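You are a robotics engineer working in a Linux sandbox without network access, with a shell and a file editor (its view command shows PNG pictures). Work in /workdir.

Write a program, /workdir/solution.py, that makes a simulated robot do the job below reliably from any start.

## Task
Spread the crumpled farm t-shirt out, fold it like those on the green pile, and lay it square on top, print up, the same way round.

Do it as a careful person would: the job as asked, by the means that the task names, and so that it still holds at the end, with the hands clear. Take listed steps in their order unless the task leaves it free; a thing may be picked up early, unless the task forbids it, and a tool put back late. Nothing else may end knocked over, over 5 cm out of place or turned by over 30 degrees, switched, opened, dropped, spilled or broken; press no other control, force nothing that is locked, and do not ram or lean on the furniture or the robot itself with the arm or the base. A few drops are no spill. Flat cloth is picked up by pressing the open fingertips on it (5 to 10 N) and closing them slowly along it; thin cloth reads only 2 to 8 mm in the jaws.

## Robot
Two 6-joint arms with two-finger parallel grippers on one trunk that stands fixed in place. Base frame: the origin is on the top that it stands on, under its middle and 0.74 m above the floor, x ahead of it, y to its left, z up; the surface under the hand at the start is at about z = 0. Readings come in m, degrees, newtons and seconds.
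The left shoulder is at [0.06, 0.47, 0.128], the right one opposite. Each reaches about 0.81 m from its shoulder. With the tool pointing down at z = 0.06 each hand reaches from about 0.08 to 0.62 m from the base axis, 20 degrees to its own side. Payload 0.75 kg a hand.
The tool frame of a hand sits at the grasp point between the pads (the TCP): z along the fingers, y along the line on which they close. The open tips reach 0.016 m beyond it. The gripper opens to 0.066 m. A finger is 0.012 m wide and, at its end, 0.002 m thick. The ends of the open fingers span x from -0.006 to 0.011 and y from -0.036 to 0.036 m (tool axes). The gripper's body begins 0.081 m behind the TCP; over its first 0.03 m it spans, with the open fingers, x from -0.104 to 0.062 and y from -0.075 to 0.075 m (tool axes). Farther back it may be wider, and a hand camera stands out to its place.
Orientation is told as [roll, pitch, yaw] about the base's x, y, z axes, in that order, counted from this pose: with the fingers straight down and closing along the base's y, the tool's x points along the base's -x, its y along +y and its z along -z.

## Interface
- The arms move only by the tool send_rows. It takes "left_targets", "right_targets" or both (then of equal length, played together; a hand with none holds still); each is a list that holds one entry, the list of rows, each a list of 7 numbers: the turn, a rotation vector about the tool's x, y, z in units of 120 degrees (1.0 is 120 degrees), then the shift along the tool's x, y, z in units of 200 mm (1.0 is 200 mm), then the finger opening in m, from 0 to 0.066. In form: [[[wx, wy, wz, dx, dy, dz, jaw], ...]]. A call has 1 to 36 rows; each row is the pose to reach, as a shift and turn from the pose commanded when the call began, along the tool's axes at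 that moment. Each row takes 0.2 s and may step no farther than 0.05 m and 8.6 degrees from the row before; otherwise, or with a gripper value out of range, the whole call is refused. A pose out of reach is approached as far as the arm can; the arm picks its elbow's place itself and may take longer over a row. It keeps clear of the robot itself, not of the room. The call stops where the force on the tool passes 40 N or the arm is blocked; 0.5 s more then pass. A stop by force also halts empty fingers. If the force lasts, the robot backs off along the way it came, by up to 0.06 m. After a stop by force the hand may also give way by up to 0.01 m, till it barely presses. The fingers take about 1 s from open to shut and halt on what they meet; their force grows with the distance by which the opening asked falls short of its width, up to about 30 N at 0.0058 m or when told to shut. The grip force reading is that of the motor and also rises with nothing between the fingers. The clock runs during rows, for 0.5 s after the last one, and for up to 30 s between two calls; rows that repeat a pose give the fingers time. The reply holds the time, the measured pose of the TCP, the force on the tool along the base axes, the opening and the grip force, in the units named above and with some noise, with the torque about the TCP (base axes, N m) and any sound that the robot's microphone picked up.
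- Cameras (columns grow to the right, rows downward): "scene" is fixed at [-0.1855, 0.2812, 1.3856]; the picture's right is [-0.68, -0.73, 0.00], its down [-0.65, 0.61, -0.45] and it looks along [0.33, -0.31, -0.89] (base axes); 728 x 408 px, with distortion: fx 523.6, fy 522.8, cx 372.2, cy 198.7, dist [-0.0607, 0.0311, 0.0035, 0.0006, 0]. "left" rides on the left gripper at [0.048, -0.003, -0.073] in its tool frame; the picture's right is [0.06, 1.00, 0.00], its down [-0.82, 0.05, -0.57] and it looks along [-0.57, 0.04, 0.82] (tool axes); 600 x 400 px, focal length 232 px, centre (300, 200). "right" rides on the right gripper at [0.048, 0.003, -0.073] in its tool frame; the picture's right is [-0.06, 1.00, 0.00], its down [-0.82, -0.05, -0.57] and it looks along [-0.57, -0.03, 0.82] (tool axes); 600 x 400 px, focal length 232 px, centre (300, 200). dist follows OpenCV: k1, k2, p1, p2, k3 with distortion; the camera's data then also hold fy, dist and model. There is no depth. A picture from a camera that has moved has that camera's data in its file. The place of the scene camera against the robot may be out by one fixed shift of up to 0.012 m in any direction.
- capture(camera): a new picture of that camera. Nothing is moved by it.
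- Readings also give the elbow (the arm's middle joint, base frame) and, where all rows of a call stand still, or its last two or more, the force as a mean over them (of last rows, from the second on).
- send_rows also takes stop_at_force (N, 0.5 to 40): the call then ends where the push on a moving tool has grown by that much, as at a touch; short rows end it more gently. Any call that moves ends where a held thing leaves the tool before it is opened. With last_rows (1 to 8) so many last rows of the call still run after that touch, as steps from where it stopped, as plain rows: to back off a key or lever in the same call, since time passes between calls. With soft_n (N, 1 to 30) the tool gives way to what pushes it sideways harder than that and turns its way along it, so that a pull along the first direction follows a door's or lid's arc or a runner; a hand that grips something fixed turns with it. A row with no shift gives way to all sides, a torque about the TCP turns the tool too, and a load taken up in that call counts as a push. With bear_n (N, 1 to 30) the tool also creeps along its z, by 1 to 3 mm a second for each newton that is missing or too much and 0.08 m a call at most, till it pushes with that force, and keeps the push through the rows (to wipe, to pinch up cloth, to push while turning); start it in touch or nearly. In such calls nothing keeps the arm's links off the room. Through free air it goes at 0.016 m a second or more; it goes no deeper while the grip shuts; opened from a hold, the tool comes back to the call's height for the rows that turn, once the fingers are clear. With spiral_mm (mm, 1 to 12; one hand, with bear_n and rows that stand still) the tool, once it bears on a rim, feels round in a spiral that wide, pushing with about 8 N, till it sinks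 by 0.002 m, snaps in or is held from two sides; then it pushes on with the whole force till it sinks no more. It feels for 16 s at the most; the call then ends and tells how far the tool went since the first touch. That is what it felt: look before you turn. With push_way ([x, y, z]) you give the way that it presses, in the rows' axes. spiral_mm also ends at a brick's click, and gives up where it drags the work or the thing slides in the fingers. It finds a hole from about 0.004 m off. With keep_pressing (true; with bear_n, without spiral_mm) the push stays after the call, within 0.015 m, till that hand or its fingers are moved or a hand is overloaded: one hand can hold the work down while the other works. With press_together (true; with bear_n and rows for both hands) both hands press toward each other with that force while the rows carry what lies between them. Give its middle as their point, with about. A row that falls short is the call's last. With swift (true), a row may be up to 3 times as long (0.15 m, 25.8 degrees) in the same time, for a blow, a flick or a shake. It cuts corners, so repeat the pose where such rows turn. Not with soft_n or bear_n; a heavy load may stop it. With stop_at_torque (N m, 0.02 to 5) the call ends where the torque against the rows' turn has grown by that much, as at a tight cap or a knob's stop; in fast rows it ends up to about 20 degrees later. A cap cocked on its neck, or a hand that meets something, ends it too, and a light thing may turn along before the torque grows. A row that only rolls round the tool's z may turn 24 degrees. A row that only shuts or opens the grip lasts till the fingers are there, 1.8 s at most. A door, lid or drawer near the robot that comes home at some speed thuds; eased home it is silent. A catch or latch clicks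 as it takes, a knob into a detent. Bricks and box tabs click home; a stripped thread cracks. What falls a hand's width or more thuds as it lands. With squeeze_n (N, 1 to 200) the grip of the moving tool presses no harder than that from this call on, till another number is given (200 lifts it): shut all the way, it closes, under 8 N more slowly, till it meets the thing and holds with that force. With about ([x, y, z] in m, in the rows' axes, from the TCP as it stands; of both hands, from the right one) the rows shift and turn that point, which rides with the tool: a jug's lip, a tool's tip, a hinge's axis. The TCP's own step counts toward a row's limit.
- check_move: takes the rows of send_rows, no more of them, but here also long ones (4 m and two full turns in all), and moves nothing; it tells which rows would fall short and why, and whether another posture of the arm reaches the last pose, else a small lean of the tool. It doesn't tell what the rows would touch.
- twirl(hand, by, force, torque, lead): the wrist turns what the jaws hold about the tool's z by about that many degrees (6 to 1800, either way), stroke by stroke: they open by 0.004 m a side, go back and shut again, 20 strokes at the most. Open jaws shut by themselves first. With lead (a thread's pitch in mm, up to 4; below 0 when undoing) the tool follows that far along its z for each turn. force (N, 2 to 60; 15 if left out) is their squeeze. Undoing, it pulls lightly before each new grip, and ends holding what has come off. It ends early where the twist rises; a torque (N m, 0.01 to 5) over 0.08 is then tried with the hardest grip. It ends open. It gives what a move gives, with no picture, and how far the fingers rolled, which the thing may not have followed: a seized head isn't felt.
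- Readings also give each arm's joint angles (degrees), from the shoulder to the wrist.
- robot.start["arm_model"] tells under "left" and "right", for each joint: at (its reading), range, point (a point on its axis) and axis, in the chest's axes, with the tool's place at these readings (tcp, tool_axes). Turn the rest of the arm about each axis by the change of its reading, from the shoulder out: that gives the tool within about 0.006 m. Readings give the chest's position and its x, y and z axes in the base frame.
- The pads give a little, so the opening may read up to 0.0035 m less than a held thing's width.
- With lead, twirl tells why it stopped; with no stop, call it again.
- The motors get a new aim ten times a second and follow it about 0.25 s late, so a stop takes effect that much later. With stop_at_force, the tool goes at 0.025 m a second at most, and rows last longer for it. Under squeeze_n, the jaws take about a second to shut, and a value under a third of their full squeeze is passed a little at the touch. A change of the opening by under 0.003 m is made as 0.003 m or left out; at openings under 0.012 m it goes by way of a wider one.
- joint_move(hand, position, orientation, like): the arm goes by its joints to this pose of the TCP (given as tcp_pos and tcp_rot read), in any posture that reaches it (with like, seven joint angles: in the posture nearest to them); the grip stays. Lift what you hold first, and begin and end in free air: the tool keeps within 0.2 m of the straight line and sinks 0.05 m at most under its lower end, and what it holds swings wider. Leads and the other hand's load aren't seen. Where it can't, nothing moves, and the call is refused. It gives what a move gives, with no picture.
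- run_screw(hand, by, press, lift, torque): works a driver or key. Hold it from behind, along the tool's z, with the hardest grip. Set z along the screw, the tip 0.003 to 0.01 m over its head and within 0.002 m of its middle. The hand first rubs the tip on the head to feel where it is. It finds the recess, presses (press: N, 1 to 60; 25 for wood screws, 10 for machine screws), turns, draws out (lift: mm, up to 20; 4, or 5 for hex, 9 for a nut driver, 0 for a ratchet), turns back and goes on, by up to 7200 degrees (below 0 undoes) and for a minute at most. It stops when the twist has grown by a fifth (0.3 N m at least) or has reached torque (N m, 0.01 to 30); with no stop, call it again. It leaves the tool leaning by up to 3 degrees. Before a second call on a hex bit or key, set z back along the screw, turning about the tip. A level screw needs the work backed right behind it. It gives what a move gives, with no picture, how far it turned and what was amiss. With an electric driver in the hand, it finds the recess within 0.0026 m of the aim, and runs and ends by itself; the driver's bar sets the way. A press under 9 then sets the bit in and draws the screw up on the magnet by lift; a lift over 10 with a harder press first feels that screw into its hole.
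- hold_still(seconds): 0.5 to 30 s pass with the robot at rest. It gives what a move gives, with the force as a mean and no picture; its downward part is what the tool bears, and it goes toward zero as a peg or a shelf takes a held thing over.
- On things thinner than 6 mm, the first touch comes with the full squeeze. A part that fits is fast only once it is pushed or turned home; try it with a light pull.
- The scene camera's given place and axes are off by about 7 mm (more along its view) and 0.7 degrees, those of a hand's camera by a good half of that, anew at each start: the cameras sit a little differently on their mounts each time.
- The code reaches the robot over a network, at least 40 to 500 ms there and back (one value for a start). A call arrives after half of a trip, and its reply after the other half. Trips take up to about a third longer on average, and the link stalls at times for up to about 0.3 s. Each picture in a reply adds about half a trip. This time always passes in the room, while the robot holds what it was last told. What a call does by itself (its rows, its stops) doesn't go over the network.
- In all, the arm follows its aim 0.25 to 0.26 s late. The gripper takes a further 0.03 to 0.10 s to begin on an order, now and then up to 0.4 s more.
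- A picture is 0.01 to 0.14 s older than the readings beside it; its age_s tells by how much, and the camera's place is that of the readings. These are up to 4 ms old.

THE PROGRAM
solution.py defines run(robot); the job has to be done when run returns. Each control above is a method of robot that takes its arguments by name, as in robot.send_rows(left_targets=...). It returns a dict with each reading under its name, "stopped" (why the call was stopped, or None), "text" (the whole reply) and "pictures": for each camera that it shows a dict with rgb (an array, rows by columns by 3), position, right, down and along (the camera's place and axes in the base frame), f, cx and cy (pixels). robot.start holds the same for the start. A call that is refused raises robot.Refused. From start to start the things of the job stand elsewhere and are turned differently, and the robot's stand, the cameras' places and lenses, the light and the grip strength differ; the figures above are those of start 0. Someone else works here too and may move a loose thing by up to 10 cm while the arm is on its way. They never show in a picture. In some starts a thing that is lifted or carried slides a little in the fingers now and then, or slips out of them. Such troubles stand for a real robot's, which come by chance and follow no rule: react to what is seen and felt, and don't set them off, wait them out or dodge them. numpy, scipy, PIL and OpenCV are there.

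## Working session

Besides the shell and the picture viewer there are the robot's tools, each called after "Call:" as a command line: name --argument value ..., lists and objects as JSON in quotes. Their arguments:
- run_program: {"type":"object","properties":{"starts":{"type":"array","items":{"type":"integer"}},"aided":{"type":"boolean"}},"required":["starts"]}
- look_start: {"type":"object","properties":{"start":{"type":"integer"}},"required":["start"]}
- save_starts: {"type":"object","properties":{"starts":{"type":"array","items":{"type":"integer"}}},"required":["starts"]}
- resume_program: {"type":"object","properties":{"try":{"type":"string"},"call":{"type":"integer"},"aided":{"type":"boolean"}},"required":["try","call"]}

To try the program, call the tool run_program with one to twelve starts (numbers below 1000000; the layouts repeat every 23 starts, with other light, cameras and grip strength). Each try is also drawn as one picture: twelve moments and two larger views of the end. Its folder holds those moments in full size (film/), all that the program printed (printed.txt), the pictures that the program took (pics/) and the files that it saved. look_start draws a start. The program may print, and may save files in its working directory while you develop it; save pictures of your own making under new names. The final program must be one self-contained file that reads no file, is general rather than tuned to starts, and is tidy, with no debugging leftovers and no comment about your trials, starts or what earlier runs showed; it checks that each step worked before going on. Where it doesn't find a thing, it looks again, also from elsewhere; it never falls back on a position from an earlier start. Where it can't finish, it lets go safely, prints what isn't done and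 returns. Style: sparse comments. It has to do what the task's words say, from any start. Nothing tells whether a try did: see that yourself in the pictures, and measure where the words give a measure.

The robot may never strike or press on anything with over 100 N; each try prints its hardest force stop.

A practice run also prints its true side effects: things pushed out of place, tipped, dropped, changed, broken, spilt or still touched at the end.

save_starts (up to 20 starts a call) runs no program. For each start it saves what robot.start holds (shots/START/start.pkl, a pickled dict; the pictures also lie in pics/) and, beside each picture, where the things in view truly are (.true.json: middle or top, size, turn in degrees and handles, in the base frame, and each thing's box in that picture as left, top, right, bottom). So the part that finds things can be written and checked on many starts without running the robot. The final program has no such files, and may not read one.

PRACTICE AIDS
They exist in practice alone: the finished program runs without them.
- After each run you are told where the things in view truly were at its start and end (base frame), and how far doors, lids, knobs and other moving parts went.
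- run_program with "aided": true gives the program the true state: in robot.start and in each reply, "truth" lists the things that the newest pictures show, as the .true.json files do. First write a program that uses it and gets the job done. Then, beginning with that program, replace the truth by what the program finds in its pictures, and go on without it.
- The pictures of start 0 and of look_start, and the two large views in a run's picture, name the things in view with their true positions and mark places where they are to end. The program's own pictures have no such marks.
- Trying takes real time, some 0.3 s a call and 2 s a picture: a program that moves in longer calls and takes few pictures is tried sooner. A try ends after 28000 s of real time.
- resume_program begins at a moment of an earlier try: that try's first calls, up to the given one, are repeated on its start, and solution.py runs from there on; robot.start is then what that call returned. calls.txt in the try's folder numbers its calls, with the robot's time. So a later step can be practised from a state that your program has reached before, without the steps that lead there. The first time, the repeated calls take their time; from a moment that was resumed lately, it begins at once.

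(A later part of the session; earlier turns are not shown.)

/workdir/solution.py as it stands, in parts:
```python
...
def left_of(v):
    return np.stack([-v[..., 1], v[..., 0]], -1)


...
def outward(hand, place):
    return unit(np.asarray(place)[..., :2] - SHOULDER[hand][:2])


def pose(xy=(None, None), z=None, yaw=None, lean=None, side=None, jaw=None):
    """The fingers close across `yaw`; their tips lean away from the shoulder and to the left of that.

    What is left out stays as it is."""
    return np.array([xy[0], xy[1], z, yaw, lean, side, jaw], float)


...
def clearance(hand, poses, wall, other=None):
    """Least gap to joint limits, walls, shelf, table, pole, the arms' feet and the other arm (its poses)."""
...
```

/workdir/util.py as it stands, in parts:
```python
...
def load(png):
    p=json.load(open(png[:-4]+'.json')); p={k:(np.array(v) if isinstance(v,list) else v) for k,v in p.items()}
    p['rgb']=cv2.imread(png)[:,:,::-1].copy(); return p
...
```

View /workdir/v/a.jpg

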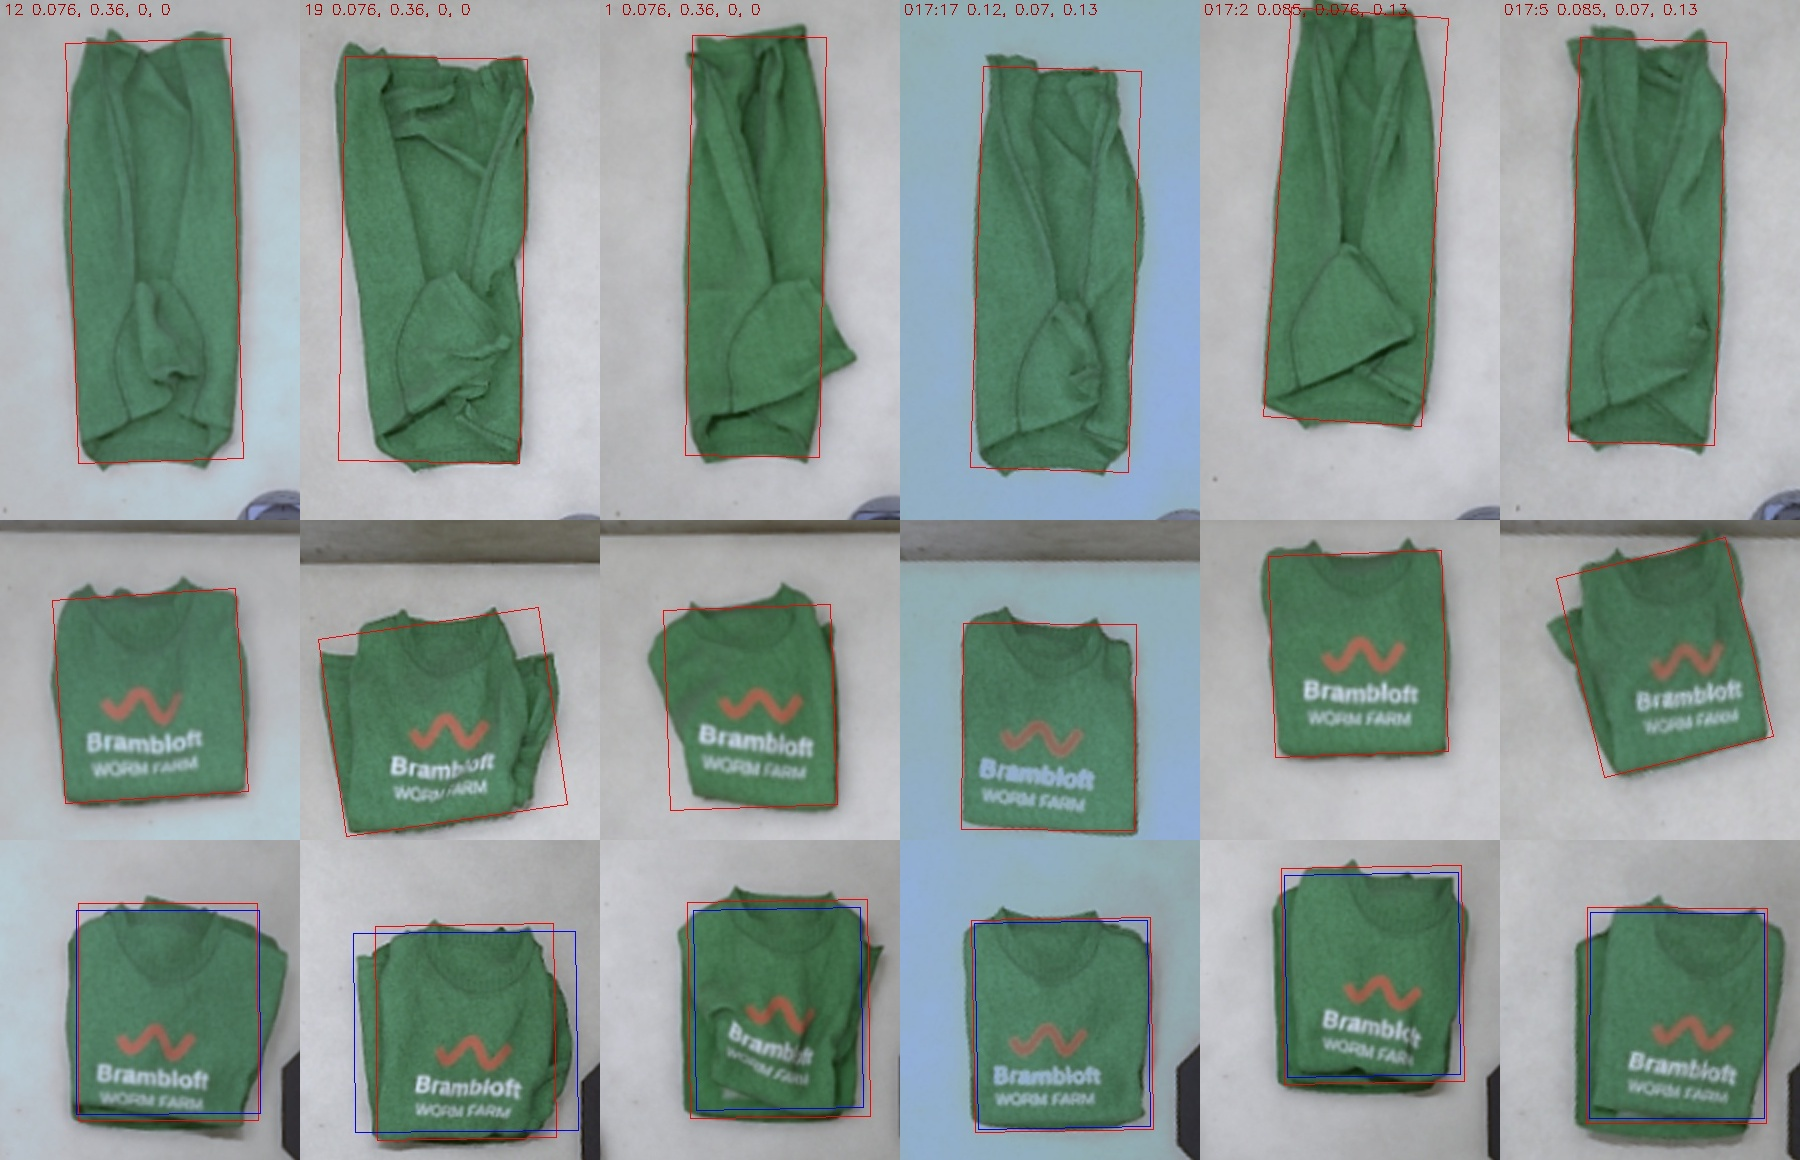

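```bash
cd /workdir && for s in 7 8 11 12 14 16 18 19 20 21 22 1; do echo "== $s"; grep -E "variant|FLAT|   sleeve|   hem|   rest|PROFILE|STRIP|trouble" runs/018_start$s/log.txt | awk '/FLAT/{f=$0;next} {if(f){print f; f=""} print}' | cut -c1-120 | sed 's/PROFILE//; s/  */ /g' | tail -14; done | head -190; tail -3 runs/018_start12/log.txt; python3 -c "
import json
r=json.load(open('/workdir/runs/018_start12/recs.json'))[-1]
print(json.dumps(r['truth'])[:1500])"
```

```text
== 7
 fold_sleeve 1 [0.519 0.122] 174.7 87 146 121 100 74 64 64
 hem 1 [0.054 0.157]
 fold_hem 1 [0.529 0.135] 177.4 55 64 79 82 82 78 74
 sleeve -1 [ 0.304 -0.204]
trouble stopped in row 5 (left hand): the force on the tool passed its limit at 43 N (the readings are from after the st
 fold_sleeve -1 [0.53 0.135] 177.3 153 157 156 154 170 195 133
 hem -1 [ 0.006 -0.148]
 fold_hem -1 [0.531 0.126] 175.9 67 87 102 126 186 188 119
 rest -1 [ 0.296 -0.211]
trouble stopped in row 5 (left hand): the force on the tool passed its limit at 40 N (the readings are from after the st
 fold_rest -1 [0.531 0.126] 175.9 67 87 103 121 188 193 122
 strip 1 [0.531 0.126] 175.9 53 64 79 82 81 78 74
STRIP [0.322 0.148] -7.0 [0.406 0.179] -0.206 0.214
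trouble the right hand fell short
== 8
variant 1 {'half': 0.076, 'arc': 0.3, 'gap': 0.06, 'start': 0.025}
 FLAT 0.431 [[0.329, -0.241], [0.333, 0.24]]
 sleeve 1 [0.334 0.24 ]
 held 1 [0.508 0.133] 180.0 94 103 82 71 76 78 76
 fold_sleeve 1 [0.508 0.134] 180.0 93 106 83 72 78 78 76
 hem 1 [0.053 0.137]
 fold_hem 1 [0.514 0.142] 181.8 65 82 88 88 86 83 77
 sleeve -1 [ 0.328 -0.241]
 held -1 [0.514 0.142] 181.4 89 145 85 66 65 64 nan
 fold_sleeve -1 [0.514 0.143] 181.9 89 145 87 69 70 69 69
 hem -1 [ 0.071 -0.159]
 fold_hem -1 [0.517 0.14 ] 181.2 61 65 70 69 70 69 70
 strip 1 [0.517 0.14 ] 181.2 68 81 87 87 85 84 77
STRIP [0.296 0.127] 0.4 [0.414 0.152] -0.208 0.216
== 11
 FLAT 0.429 [[0.331, -0.237], [0.356, 0.207]]
 sleeve 1 [0.356 0.207]
 held 1 [0.504 0.14 ] 181.9 87 114 92 76 78 84 84
 held 1 [0.504 0.14 ] 181.9 74 111 85 65 70 74 76
 fold_sleeve 1 [0.505 0.141] 182.3 71 116 87 66 69 73 74
 hem 1 [0.055 0.131]
 fold_hem 1 [0.511 0.15 ] 184.2 68 92 94 94 92 87 86
 sleeve -1 [ 0.33 -0.237]
 held -1 [0.51 0.151] 184.2 92 87 74 65 66 54 nan
 fold_sleeve -1 [0.51 0.151] 184.7 94 88 75 67 70 70 68
 hem -1 [ 0.007 -0.095]
 fold_hem -1 [0.51 0.149] 184.2 74 83 78 72 73 72 69
 strip 1 [0.51 0.149] 184.2 72 92 94 93 92 87 86
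STRIP [0.292 0.124] 5.4 [0.413 0.165] -0.208 0.21
== 12
variant 3 {'half': 0.076, 'arc': 0.36, 'gap': 0, 'start': 0}
 FLAT 0.428 [[0.345, -0.212], [0.335, 0.243]]
 sleeve 1 [0.334 0.243]
 held 1 [0.512 0.137] 179.2 99 90 83 84 85 82 78
 fold_sleeve 1 [0.512 0.138] 179.5 102 93 86 86 86 83 78
 hem 1 [0.001 0.103]
 fold_hem 1 [0.518 0.146] 181.3 64 86 90 89 88 84 80
 sleeve -1 [ 0.346 -0.211]
 held -1 [0.516 0.148] 181.5 85 162 122 84 64 nan 72
 fold_sleeve -1 [0.517 0.15 ] 181.9 85 161 125 87 76 74 73
 hem -1 [ 0.066 -0.168]
 fold_hem -1 [0.518 0.14 ] 180.3 68 83 87 84 79 76 74
 strip 1 [0.518 0.14 ] 180.3 73 85 88 88 86 84 81
STRIP [0.301 0.137] 1.7 [0.42 0.165] -0.21 0.212
== 14
 FLAT 0.425 [[0.322, -0.214], [0.329, 0.243]]
 sleeve 1 [0.328 0.243]
 held 1 [0.511 0.149] 178.0 86 106 84 68 65 71 71
 fold_sleeve 1 [0.511 0.15 ] 178.1 87 111 87 71 65 71 71
 hem 1 [0.036 0.122]
 fold_hem 1 [0.513 0.152] 178.5 79 85 87 88 87 83 74
 sleeve -1 [ 0.325 -0.214]
 held -1 [0.513 0.152] 178.4 138 126 90 89 nan 90 89
 held -1 [0.513 0.152] 178.5 124 117 80 80 nan 82 81
 fold_sleeve -1 [0.512 0.151] 178.4 127 123 84 83 83 84 83
 hem -1 [ 0.038 -0.164]
 fold_hem -1 [0.513 0.152] 178.5 81 82 80 83 83 84 83
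 strip 1 [0.513 0.152] 178.5 79 85 88 88 87 83 74
STRIP [0.299 0.156] -1.7 [0.422 0.168] -0.212 0.213
== 16
variant 5 {'half': 0.081, 'arc': 0.3, 'gap': 0.06, 'start': 0.025}
 FLAT 0.419 [[0.322, -0.239], [0.347, 0.211]]
 sleeve 1 [0.348 0.209]
 held 1 [0.516 0.14 ] 179.2 94 132 105 91 89 89 86
 fold_sleeve 1 [0.516 0.141] 179.3 96 138 110 93 91 89 86
 hem 1 [0.046 0.15 ]
 fold_hem 1 [0.53 0.162] 183.7 94 94 104 104 101 99 90
 sleeve -1 [ 0.322 -0.24 ]
 held -1 [0.53 0.162] 183.8 95 144 89 74 77 nan nan
 fold_sleeve -1 [0.53 0.163] 184.0 94 144 91 75 76 78 74
 hem -1 [ 0.054 -0.157]
 fold_hem -1 [0.531 0.162] 183.8 74 78 78 78 78 79 75
 strip 1 [0.531 0.162] 183.8 98 95 104 104 100 98 90
STRIP [0.317 0.137] 3.6 [0.417 0.176] -0.211 0.208
== 18
variant 6 {'half': 0.081, 'arc': 0.36, 'gap': 0.05, 'start': 0.04}
 FLAT 0.417 [[0.334, -0.235], [0.327, 0.24]]
 sleeve 1 [0.327 0.238]
 held 1 [0.515 0.121] 179.0 111 98 83 83 84 54 88
 fold_sleeve 1 [0.515 0.119] 178.7 111 100 86 85 84 89 89
 hem 1 [0.019 0.114]
 fold_hem 1 [0.515 0.121] 178.9 79 89 90 91 92 94 92
 sleeve -1 [ 0.333 -0.233]
 held -1 [0.504 0.132] 182.1 98 152 109 72 73 80 nan
 fold_sleeve -1 [0.514 0.126] 179.8 74 160 121 82 67 72 75
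 hem -1 [ 0.074 -0.161]
 fold_hem -1 [0.514 0.127] 180.0 52 64 73 75 75 75 73
 strip 1 [0.514 0.127] 180.0 69 86 94 94 94 94 90
STRIP [0.3 0.118] -0.2 [0.41 0.166] -0.206 0.212
== 19
variant 7 {'half': 0.076, 'arc': 0.36, 'gap': 0, 'start': 0}
 FLAT 0.409 [[0.316, -0.237], [0.35, 0.2]]
 sleeve 1 [0.35 0.2 ]
 held 1 [0.492 0.137] 177.7 73 141 112 85 59 50 nan
 fold_sleeve 1 [0.494 0.139] 178.4 65 144 117 91 60 49 47
 hem 1 [0.073 0.152]
 fold_hem 1 [0.507 0.163] 182.9 74 92 91 78 79 77 75
 sleeve -1 [ 0.314 -0.237]
 held -1 [0.507 0.163] 182.9 97 88 82 77 75 nan 74
 fold_sleeve -1 [0.507 0.163] 182.9 100 91 86 79 77 76 74
 hem -1 [ 0.001 -0.101]
 fold_hem -1 [0.51 0.162] 182.6 92 93 90 84 79 77 73
 strip 1 [0.51 0.162] 182.6 75 93 90 76 78 78 76
STRIP [0.292 0.158] -1.1 [0.404 0.182] -0.206 0.202
== 20
variant 8 {'half': 0.076, 'arc': 0.3, 'gap': 0.05, 'start': 0.025}
 FLAT 0.425 [[0.329, -0.239], [0.351, 0.198]]
 sleeve 1 [0.351 0.198]
 held 1 [0.513 0.131] 178.8 83 126 100 83 71 nan 75
 fold_sleeve 1 [0.514 0.132] 179.0 80 136 103 86 73 76 74
 hem 1 [0.055 0.151]
 fold_hem 1 [0.519 0.138] 180.2 83 97 99 99 97 95 84
 sleeve -1 [ 0.332 -0.24 ]
 held -1 [0.518 0.137] 180.2 111 118 72 72 72 71 nan
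 fold_sleeve -1 [0.518 0.139] 180.4 110 118 73 74 72 72 73
 hem -1 [ 0.056 -0.143]
 fold_hem -1 [0.52 0.137] 180.1 61 66 70 72 72 72 74
 strip 1 [0.52 0.137] 180.1 82 97 101 100 97 95 83
STRIP [0.307 0.123] -1.7 [0.423 0.167] -0.212 0.215
== 21
 FLAT 0.423 [[0.34, -0.19], [0.334, 0.241]]
 sleeve 1 [0.334 0.241]
 held 1 [0.514 0.149] 177.9 79 129 98 74 75 75 73
 fold_sleeve 1 [0.514 0.15 ] 178.3 79 131 100 75 75 76 72
 hem 1 [0.057 0.139]
 fold_hem 1 [0.52 0.154] 179.2 89 89 79 84 82 81 77
 sleeve -1 [ 0.352 -0.192]
 held -1 [0.517 0.158] 179.9 108 131 93 68 70 nan nan
 fold_sleeve -1 [0.52 0.158] 180.8 100 132 94 72 72 73 70
 hem -1 [ 0.051 -0.151]
 fold_hem -1 [0.52 0.16] 181.1 61 67 72 75 75 73 70
 strip 1 [0.52 0.16] 181.1 89 88 78 82 83 80 78
STRIP [0.304 0.15 ] -0.6 [0.411 0.154] -0.207 0.208
trouble stopped in row 9 (left hand): the force on the tool passed its limit at 48 N (the readings are from after the st
== 22
variant 10 {'half': 0.076, 'arc': 0.36, 'gap': 0.05, 'start': 0.04}
 FLAT 0.425 [[0.342, -0.2], [0.331, 0.237]]
 sleeve 1 [0.332 0.237]
 held 1 [0.517 0.13 ] 179.5 86 94 76 72 76 81 84
 fold_sleeve 1 [0.52 0.132] 179.1 86 101 81 72 76 77 76
 hem 1 [0.029 0.114]
 fold_hem 1 [0.521 0.132] 179.1 84 85 85 85 84 82 80
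 sleeve -1 [ 0.348 -0.198]
 held -1 [0.517 0.136] 180.5 112 144 107 77 76 75 nan
 fold_sleeve -1 [0.52 0.135] 179.9 100 146 110 78 75 75 73
 hem -1 [ 0.046 -0.159]
 fold_hem -1 [0.525 0.134] 179.6 52 52 67 73 76 78 78
 strip 1 [0.525 0.134] 179.6 77 83 88 86 86 81 77
STRIP [0.308 0.127] -3.5 [0.413 0.155] -0.208 0.21
== 1
variant 11 {'half': 0.076, 'arc': 0.36, 'gap': 0, 'start': 0}
 FLAT 0.424 [[0.317, -0.24], [0.355, 0.206]]
 sleeve 1 [0.354 0.206]
 held 1 [0.52 0.143] 180.6 77 144 113 87 59 63 64
 fold_sleeve 1 [0.522 0.145] 180.7 76 146 116 90 62 62 61
 hem 1 [0.07 0.154]
 fold_hem 1 [0.523 0.147] 181.1 79 87 87 82 76 71 64
 sleeve -1 [ 0.32 -0.238]
 held -1 [0.52 0.16] 183.3 70 123 68 55 58 60 nan
 fold_sleeve -1 [0.52 0.162] 184.1 70 122 70 58 62 65 67
 hem -1 [ 0.076 -0.129]
 fold_hem -1 [0.52 0.164] 184.5 nan 41 52 58 62 65 67
 strip 1 [0.52 0.164] 184.5 78 86 87 82 76 94 63
STRIP [0.306 0.135] -0.9 [0.42 0.134] -0.212 0.215
#193 pic scene t=None ([[0.23, -0.214, 0.069], [0.234, -0.321, 0.047], [0.179, -0.242, 0.046], [0.154, -0.257, 0.047]], [0.248, -0.236, 0.06], 0.29, 0.076)
   SEEN done [-0.007  0.006 -3.   ] 0.93 hold [0.006 0.003 5.   ] [array([0., 0.]), array([-4., -0.])]
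#194 pic scene t=None ([[0.23, -0.214, 0.069], [0.234, -0.321, 0.047], [0.179, -0.242, 0.046], [0.154, -0.257, 0.047]], [0.248, -0.236, 0.06], 0.29, 0.076)
[{"name": "green farm t-shirt", "centre": [0.141, -0.242, 0.054], "corners": [[0.221, -0.36, 0.019], [0.237, -0.149, 0.057], [0.058, -0.136, 0.057], [0.034, -0.311, 0.061]], "top_z": 0.076, "own_corners": [[0.23, -0.214, 0.069], [0.234, -0.321, 0.047], [0.179, -0.242, 0.046], [0.154, -0.257, 0.047]], "lies_open": 0.29, "neck": [0.248, -0.236, 0.06]}, {"name": "castings tin", "centre": [0.544, -0.388, 0.37], "size": [0.058, 0.058, 0.06], "yaw": -83.0, "tilt": 0, "foot_top_z": [0.34, 0.4]}, {"name": "castings tin", "centre": [0.552, -0.46, 0.37], "size": [0.058, 0.058, 0.06], "yaw": -82.0, "tilt": 0, "foot_top_z": [0.34, 0.4]}, {"name": "folded green t-shirt", "centre": [0.153, -0.233, 0.031], "size": [0.189, 0.229, 0.021], "yaw": -89.0, "tilt": 0, "foot_top_z": [0.021, 0.042]}, {"name": "folded green t-shirt", "centre": [0.151, -0.23, 0.01], "size": [0.189, 0.229, 0.021], "yaw": -91.0, "tilt": 0, "foot_top_z": [-0.002, 0.022]}, {"name": "castings tin", "centre": [0.551, -0.316, 0.37], "size": [0.058, 0.058, 0.06], "yaw": -94.0, "tilt": 0, "foot_top_z": [0.34, 0.4]}, {"name": "castings tin", "centre": [0.545, -0.244, 0.37], "size": [0.058, 0.058, 0.06], "yaw": -99.0, "tilt": 0, "foot_top_z": [0.34, 0.4]}, {"name": "castings tin", "centre": [0.551, -0.172, 0.37], "size": [0.058, 0.058, 0.06], "yaw": -91.0, "tilt": 0, "foot_top_z": [0.34, 0.4]}]
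```

```bash
cd /workdir && ls -d runs/01[01]* runs/00[1-5]* | head -20; for d in runs/011* runs/010*; do grep -h "wall=" $d/log.txt | sed -n '1p;$p' | cut -c1-70; done; nproc; grep -n -E "PACKET" -B3 runs/018_start12/log.txt | cut -c1-200; grep -n -E "PACKET" -B3 runs/017_start2/log.txt | cut -c1-200; grep -n "STRIP" -B4 runs/018_start12/log.txt | cut -c1-150; sed -n '150,175p' runs/018_start12/calls.txt | cut -c1-120
```

```text
runs/003_start1
runs/004_start0
runs/005_start1
runs/005_start2
runs/005_start3
runs/010_start0
runs/011_start3
2
237-#168 send_rows t=415.9 wall=2176 stop=None [] | l p=[0.472, 0.2239, 0.0726] r=[-18.6, -20.4, 4.7] F=[-0.1, 0.1, -3.5] w=0.0304 g=0.2 | r p=[0.494, 0.0384, 0.069] r=[34.1, -26.3, -6.1] F=[5.0, 5.8,
238-#169 send_rows t=419.9 wall=2179 stop=None [] | l p=[0.2691, 0.5473, 0.194] r=[-0.4, 0.2, 19.8] F=[-2.6, -0.5, -2.7] w=0.0304 g=0.1 | r p=[0.3098, -0.4493, 0.1917] r=[0.0, 0.7, 4.7] F=[0.6, -0.4, 
239-#170 pic scene t=None ([[0.509, 0.176, 0.021], [0.506, 0.117, 0.006], [0.436, 0.148, 0.005], [0.415, 0.127, 0.005]], [0.529, 0.152, 0.003], 0.27, 0.042)
240:PACKET [0.436 0.14 ] 3.7 [0.204 0.184] -0.103 0.104
177-#121 send_rows t=236.9 wall=1159 stop=None [] | l p=[0.5365, 0.2323, 0.0722] r=[-14.8, -24.0, -1.3] F=[-0.5, 0.6, -2.1] w=0.0301 g=0.0 | r p=[0.5405, 0.0302, 0.0661] r=[37.6, -21.8, -10.5] F=[6.4,
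178-#122 send_rows t=240.3 wall=1162 stop=None [] | l p=[0.2666, 0.5452, 0.1946] r=[-0.7, 0.5, 20.0] F=[-1.1, 0.2, -2.5] w=0.0301 g=0.1 | r p=[0.3087, -0.4491, 0.1926] r=[0.1, 0.3, 4.6] F=[0.9, 0.4, -
179-#123 pic scene t=None ([[0.563, 0.189, 0.02], [0.564, 0.083, 0.015], [0.514, 0.182, 0.028], [0.507, 0.107, 0.021]], [0.593, 0.126, 0.002], 0.25, 0.041)
180:PACKET [0.478 0.132] 2.0 [0.202 0.173] -0.101 0.101
212-#151 pic scene t=None ([[0.493, 0.169, 0.039], [0.496, 0.112, 0.013], [0.182, 0.169, 0.019], [0.164, 0.09, 0.021]], [0.083, 0.128, 0.002], 0.46, 0
213-   PROFILE fold_hem -1 [0.518 0.14 ] 180.3   68   83   87   84   79   76   74
214-   PROFILE strip 1 [0.518 0.14 ] 180.3   73   85   88   88   86   84   81
215-#152 pic scene t=None ([[0.493, 0.169, 0.039], [0.496, 0.112, 0.013], [0.182, 0.169, 0.019], [0.164, 0.09, 0.021]], [0.083, 0.128, 0.002], 0.46, 0
216:STRIP [0.301 0.137] 1.7 [0.42  0.165] -0.21 0.212
150 375.0 s send_rows
151 375.6 s capture
152 376.5 s capture
153 381.1 s send_rows
154 384.3 s send_rows
155 384.9 s capture
156 386.7 s send_rows
157 390.8 s send_rows
158 392.6 s send_rows
159 395.9 s send_rows
160 396.5 s capture
161 398.3 s send_rows
162 402.3 s send_rows
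163 404.0 s send_rows
164 406.8 s send_rows
165 410.7 s send_rows
166 412.3 s send_rows
167 414.5 s send_rows
168 415.9 s send_rows
169 419.9 s send_rows
170 420.4 s capture
171 427.3 s send_rows
172 427.9 s capture
173 429.8 s send_rows
174 433.9 s send_rows
175 435.3 s send_rowsgrep: runs/011_start3/log.txt: No such file or directory
grep: runs/010_start0/log.txt: No such file or directory
```

```bash
cd /workdir && cat /tmp/t4.py; cat dev/fake.py dev/dry.py; cat > /tmp/feas2.py <<'EOF'
import sys; sys.path.insert(0,'/workdir')
import os; os.chdir('/tmp/t')
from solution import *
def P(h,xy,z,toward,yaw):
    out=outward(h,np.array(xy)); return pose(xy,z,yaw,out@toward,left_of(out)@toward,0)
for yr in (180,0):
  for x in (0.09,0.12,0.15):
    for z in (0.07,0.14):
        row=[]
        for y in (-0.315,-0.33,-0.345):
            best=[]
            for lean in (-10,0,12):
                c=[clearance('right',P('right',(x,y),z,np.array([p,lean]),yr),0.6) for p in (0,-15,-30)]
                best.append('/'.join('%d'%(1000*v) for v in c))
            row.append(' '.join(best))
        print('R',yr,x,z,' | '.join(row))
for yl in (0,-180):
  for x in (0.09,0.15):
    for z in (0.07,0.15):
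        print('L',yl,x,z,[['%d'%(1000*clearance('left',P('left',(x,-0.14),z,np.array([p,-lean]),yl),0.6,P('right',(x,-0.32),z,np.array([-15,0]),180))) for p in (0,-15,-30)] for lean in (28,36,44)])
EOF
python3 /tmp/feas2.py
```

```text
import sys; sys.path.insert(0,'/workdir/dev')
from dry import *
import dry,re
def at(run,st,key):
    L=open(f'/workdir/runs/{run}_start{st}/log.txt').read().split('\n')
    i=[k for k,l in enumerate(L) if l.startswith(key)][0]
    return int(L[i-1].split()[0][1:])
for st in (12,18,21):
    setup('015',st); P,f,W=dry.P,dry.f,dry.W
    for top in (0.19,0.12,0.085):
        S.V.update(top=top,high=0.13,half=0.07); f.pics=[P[at('015',st,'STRIP')],P[at('015',st,'PACKET')-4]] if at('015',st,'PACKET')-4 in P else []
        stage(f'half {top}',P[at('015',st,'STRIP')],lambda:S.half_fold(W))
    f.pics=[]
    stage('transfer',P[at('015',st,'PACKET')],lambda:S.transfer(W))
# kinematic dry run: checks row limits and clearances, replays start pictures
import sys, os, pickle, numpy as np
sys.path.insert(0,'/workdir'); os.makedirs('/tmp/t',exist_ok=True); os.chdir('/tmp/t')
import solution as S
from scipy.spatial.transform import Rotation as Rot
class Fake:
    class Refused(Exception): pass
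    def __init__(s,st,pics=None):
        import json
        s.start=pickle.load(open(f'/workdir/shots/{st}/start.pkl','rb')); s.start['truth']=json.load(open(f'/workdir/shots/{st}/pics/000_scene.true.json'))['things']
        s.r=dict(s.start); s.pics=pics or []; s.cur=s.start['pictures']['scene']; s.wall=0.6+[t for t in s.start['truth'] if t['name'].startswith('folded')][0]['centre'][0]-0.153
        s.P={h:(np.array(s.r[h+'_tcp_pos']),Rot.from_euler('xyz',s.r[h+'_tcp_rot'],degrees=True).as_matrix()@S.FINGERS_DOWN) for h in S.HANDS}
    def capture(s,camera):
        if camera=='scene' and s.pics: s.cur=s.pics.pop(0)
        if camera=='scene': return {'pictures':{camera:s.cur}}
        p,R=s.P[camera]; import cv2
        pic=dict(position=p+R@[0.048,0,-0.073],right=R@[0,1.,0],down=R@[-0.82,0,-0.57],along=R@[-0.57,0,0.82],f=232.,cx=300.,cy=200.)
        u,v=np.meshgrid(np.arange(600),np.arange(400)); d=pic['along']+((u-300)/232)[...,None]*pic['right']+((v-200)/232)[...,None]*pic['down']
        P=pic['position']+d*((0.004-pic['position'][2])/np.minimum(d[...,2],-1e-3))[...,None]; uv=S.project(s.cur,P).clip(-9,9999).astype(np.float32)
        pic['rgb']=cv2.remap(s.cur['rgb'],uv[...,0],uv[...,1],1); return {'pictures':{camera:pic}}
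    def par(s,h):
        a=S.Arms.__new__(S.Arms); a.now={h+'_tcp_pos':s.P[h][0],h+'_tcp_rot':Rot.from_matrix(s.P[h][1]@S.FINGERS_DOWN).as_euler('xyz',degrees=True),h+'_grip_width':0}
        return a.measured(h)
    def hold_still(s,seconds): return s.r
    def send_rows(s,**k):
        hs=[h for h in S.HANDS if h+'_targets' in k]; n=len(k[hs[0]+'_targets'][0]); assert n<=36
        P0=dict(s.P); worst=(9,); f=3 if k.get('swift') else 1; s.r=dict(s.r)
        for i in range(n):
            for h in hs:
                row=np.array(k[h+'_targets'][0][i]); p=P0[h][0]+P0[h][1]@row[3:6]*0.2; R=P0[h][1]@Rot.from_rotvec(row[:3]*np.radians(120)).as_matrix()
                assert np.linalg.norm(p-s.P[h][0])<=0.05*f and np.degrees(Rot.from_matrix(s.P[h][1].T@R).magnitude())<=8.6*f,(i,h)
                s.P[h]=(p,R); s.r[h+'_grip_width']=max(row[6],0.002); s.r[h+'_grasp_force']=25
            for h in hs: worst=min(worst,(round(float(S.clearance(h,s.par(h),s.wall,s.par(S.OTHER[h]))),3),h,i,s.par(h).round(2).tolist()))
        for h in hs:
            s.r[h+'_tcp_pos']=s.P[h][0].round(4).tolist(); s.r[h+'_tcp_rot']=Rot.from_matrix(s.P[h][1]@S.FINGERS_DOWN).as_euler('xyz',degrees=True).round(1).tolist()
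        s.r['clock']=round(s.r['clock']+0.2*n+0.8,1)
        if worst[0]<0.006 or os.environ.get('V'): print('t',s.r['clock'],'rows',n,'tight',worst)
        s.r['stopped']=None
        return s.r
import sys,glob; sys.path.insert(0,'/workdir/dev'); sys.path.insert(0,'/workdir')
from fake import *
import util,time
def pics(d):
    return {r['n']:util.load(p) for r,p in util.scenes('/workdir/runs/'+d)}
def setup(run,st):
    global P,f,W
    P=pics(f'{run}_start{st}'); print(P.keys())
    f=Fake(st); f.cur=P[1]
    W=S.Worker(f); W.pile=S.grown([m for m in W.view.pieces() if S.GRID[m][:, 1].mean() < -0.1][0],0.006); print(W.wall); pile,W.size=S.find_pile(W); W.print=S.Print(S.View(W.view.pic,0.042),pile); W.park()
def stage(name,pic,fn):
    f.cur=pic; t=time.time(); c=f.r['clock']; print('==',name); S.log('==',name)
    W.shift={h:np.zeros(2) for h in S.HANDS}
    try: fn()
    except S.Trouble as e: print('TROUBLE',e); S.recover(W,e)
    print('   cpu',round(time.time()-t,1),'robot',round(f.r['clock']-c,1))
R 180 0.09 0.07 -10/12/29 -52/-19/14 -99/-47/-2 | -27/0/17 -70/-31/2 -117/-54/-13 | -45/-13/5 -88/-42/-8 -133/-58/-22
R 180 0.09 0.14 -45/-22/11 -83/-51/-8 -124/-74/-21 | -61/-35/2 -98/-61/-15 -137/-78/-22 | -77/-47/-6 -113/-70/-20 -148/-78/-21
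R 180 0.12 0.07 -1/27/47 -37/1/34 -73/-17/19 | -16/16/34 -52/-7/24 -84/-21/10 | -31/6/22 -66/-15/15 -92/-22/2
R 180 0.12 0.14 -35/-5/29 -67/-28/12 -98/-43/2 | -49/-15/21 -80/-35/7 -105/-44/1 | -62/-25/14 -91/-41/3 -109/-42/3
R 180 0.15 0.07 12/43/63 -17/21/56 -42/7/41 | 0/33/51 -29/14/47 -48/5/32 | -12/25/39 -38/8/37 -50/4/26
R 180 0.15 0.14 -19/12/45 -46/-5/30 -66/-16/22 | -31/4/38 -56/-11/26 -69/-16/21 | -42/-3/32 -63/-15/23 -68/-13/21
R 0 0.09 0.07 -10/12/29 -52/-19/14 -99/-47/-2 | -27/0/17 -70/-31/2 -117/-54/-13 | -45/-13/5 -88/-42/-8 -133/-58/-22
R 0 0.09 0.14 -45/-22/11 -83/-51/-8 -124/-74/-21 | -61/-35/2 -98/-61/-15 -137/-78/-22 | -77/-47/-6 -113/-70/-20 -148/-78/-21
R 0 0.12 0.07 -1/27/47 -37/1/34 -73/-17/19 | -16/16/34 -52/-7/24 -84/-21/10 | -31/6/22 -66/-15/15 -92/-22/2
R 0 0.12 0.14 -35/-5/29 -67/-28/12 -98/-43/2 | -49/-15/21 -80/-35/7 -105/-44/1 | -62/-25/14 -91/-41/3 -109/-42/3
R 0 0.15 0.07 12/43/63 -17/21/56 -42/7/43 | 0/33/51 -29/14/47 -48/5/36 | -12/25/39 -38/8/37 -50/4/30
R 0 0.15 0.14 -19/12/45 -46/-5/30 -66/-16/22 | -31/4/38 -56/-11/26 -69/-16/21 | -42/-3/32 -63/-15/23 -68/-13/21
L 0 0.09 0.07 [['57', '57', '16'], ['52', '12', '-32'], ['17', '-31', '-80']]
L 0 0.09 0.15 [['46', '42', '37'], ['63', '49', '3'], ['54', '5', '-44']]
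L 0 0.15 0.07 [['62', '52', '32'], ['51', '13', '-20'], ['6', '-33', '-71']]
L 0 0.15 0.15 [['39', '30', '20'], ['66', '51', '15'], ['43', '2', '-37']]
L -180 0.09 0.07 [['16', '24', '16'], ['2', '10', '-32'], ['-10', '-31', '-80']]
L -180 0.09 0.15 [['19', '31', '37'], ['5', '18', '3'], ['-6', '5', '-44']]
L -180 0.15 0.07 [['43', '52', '32'], ['32', '13', '-20'], ['6', '-33', '-71']]
L -180 0.15 0.15 [['39', '30', '20'], ['41', '51', '15'], ['33', '2', '-37']]
```

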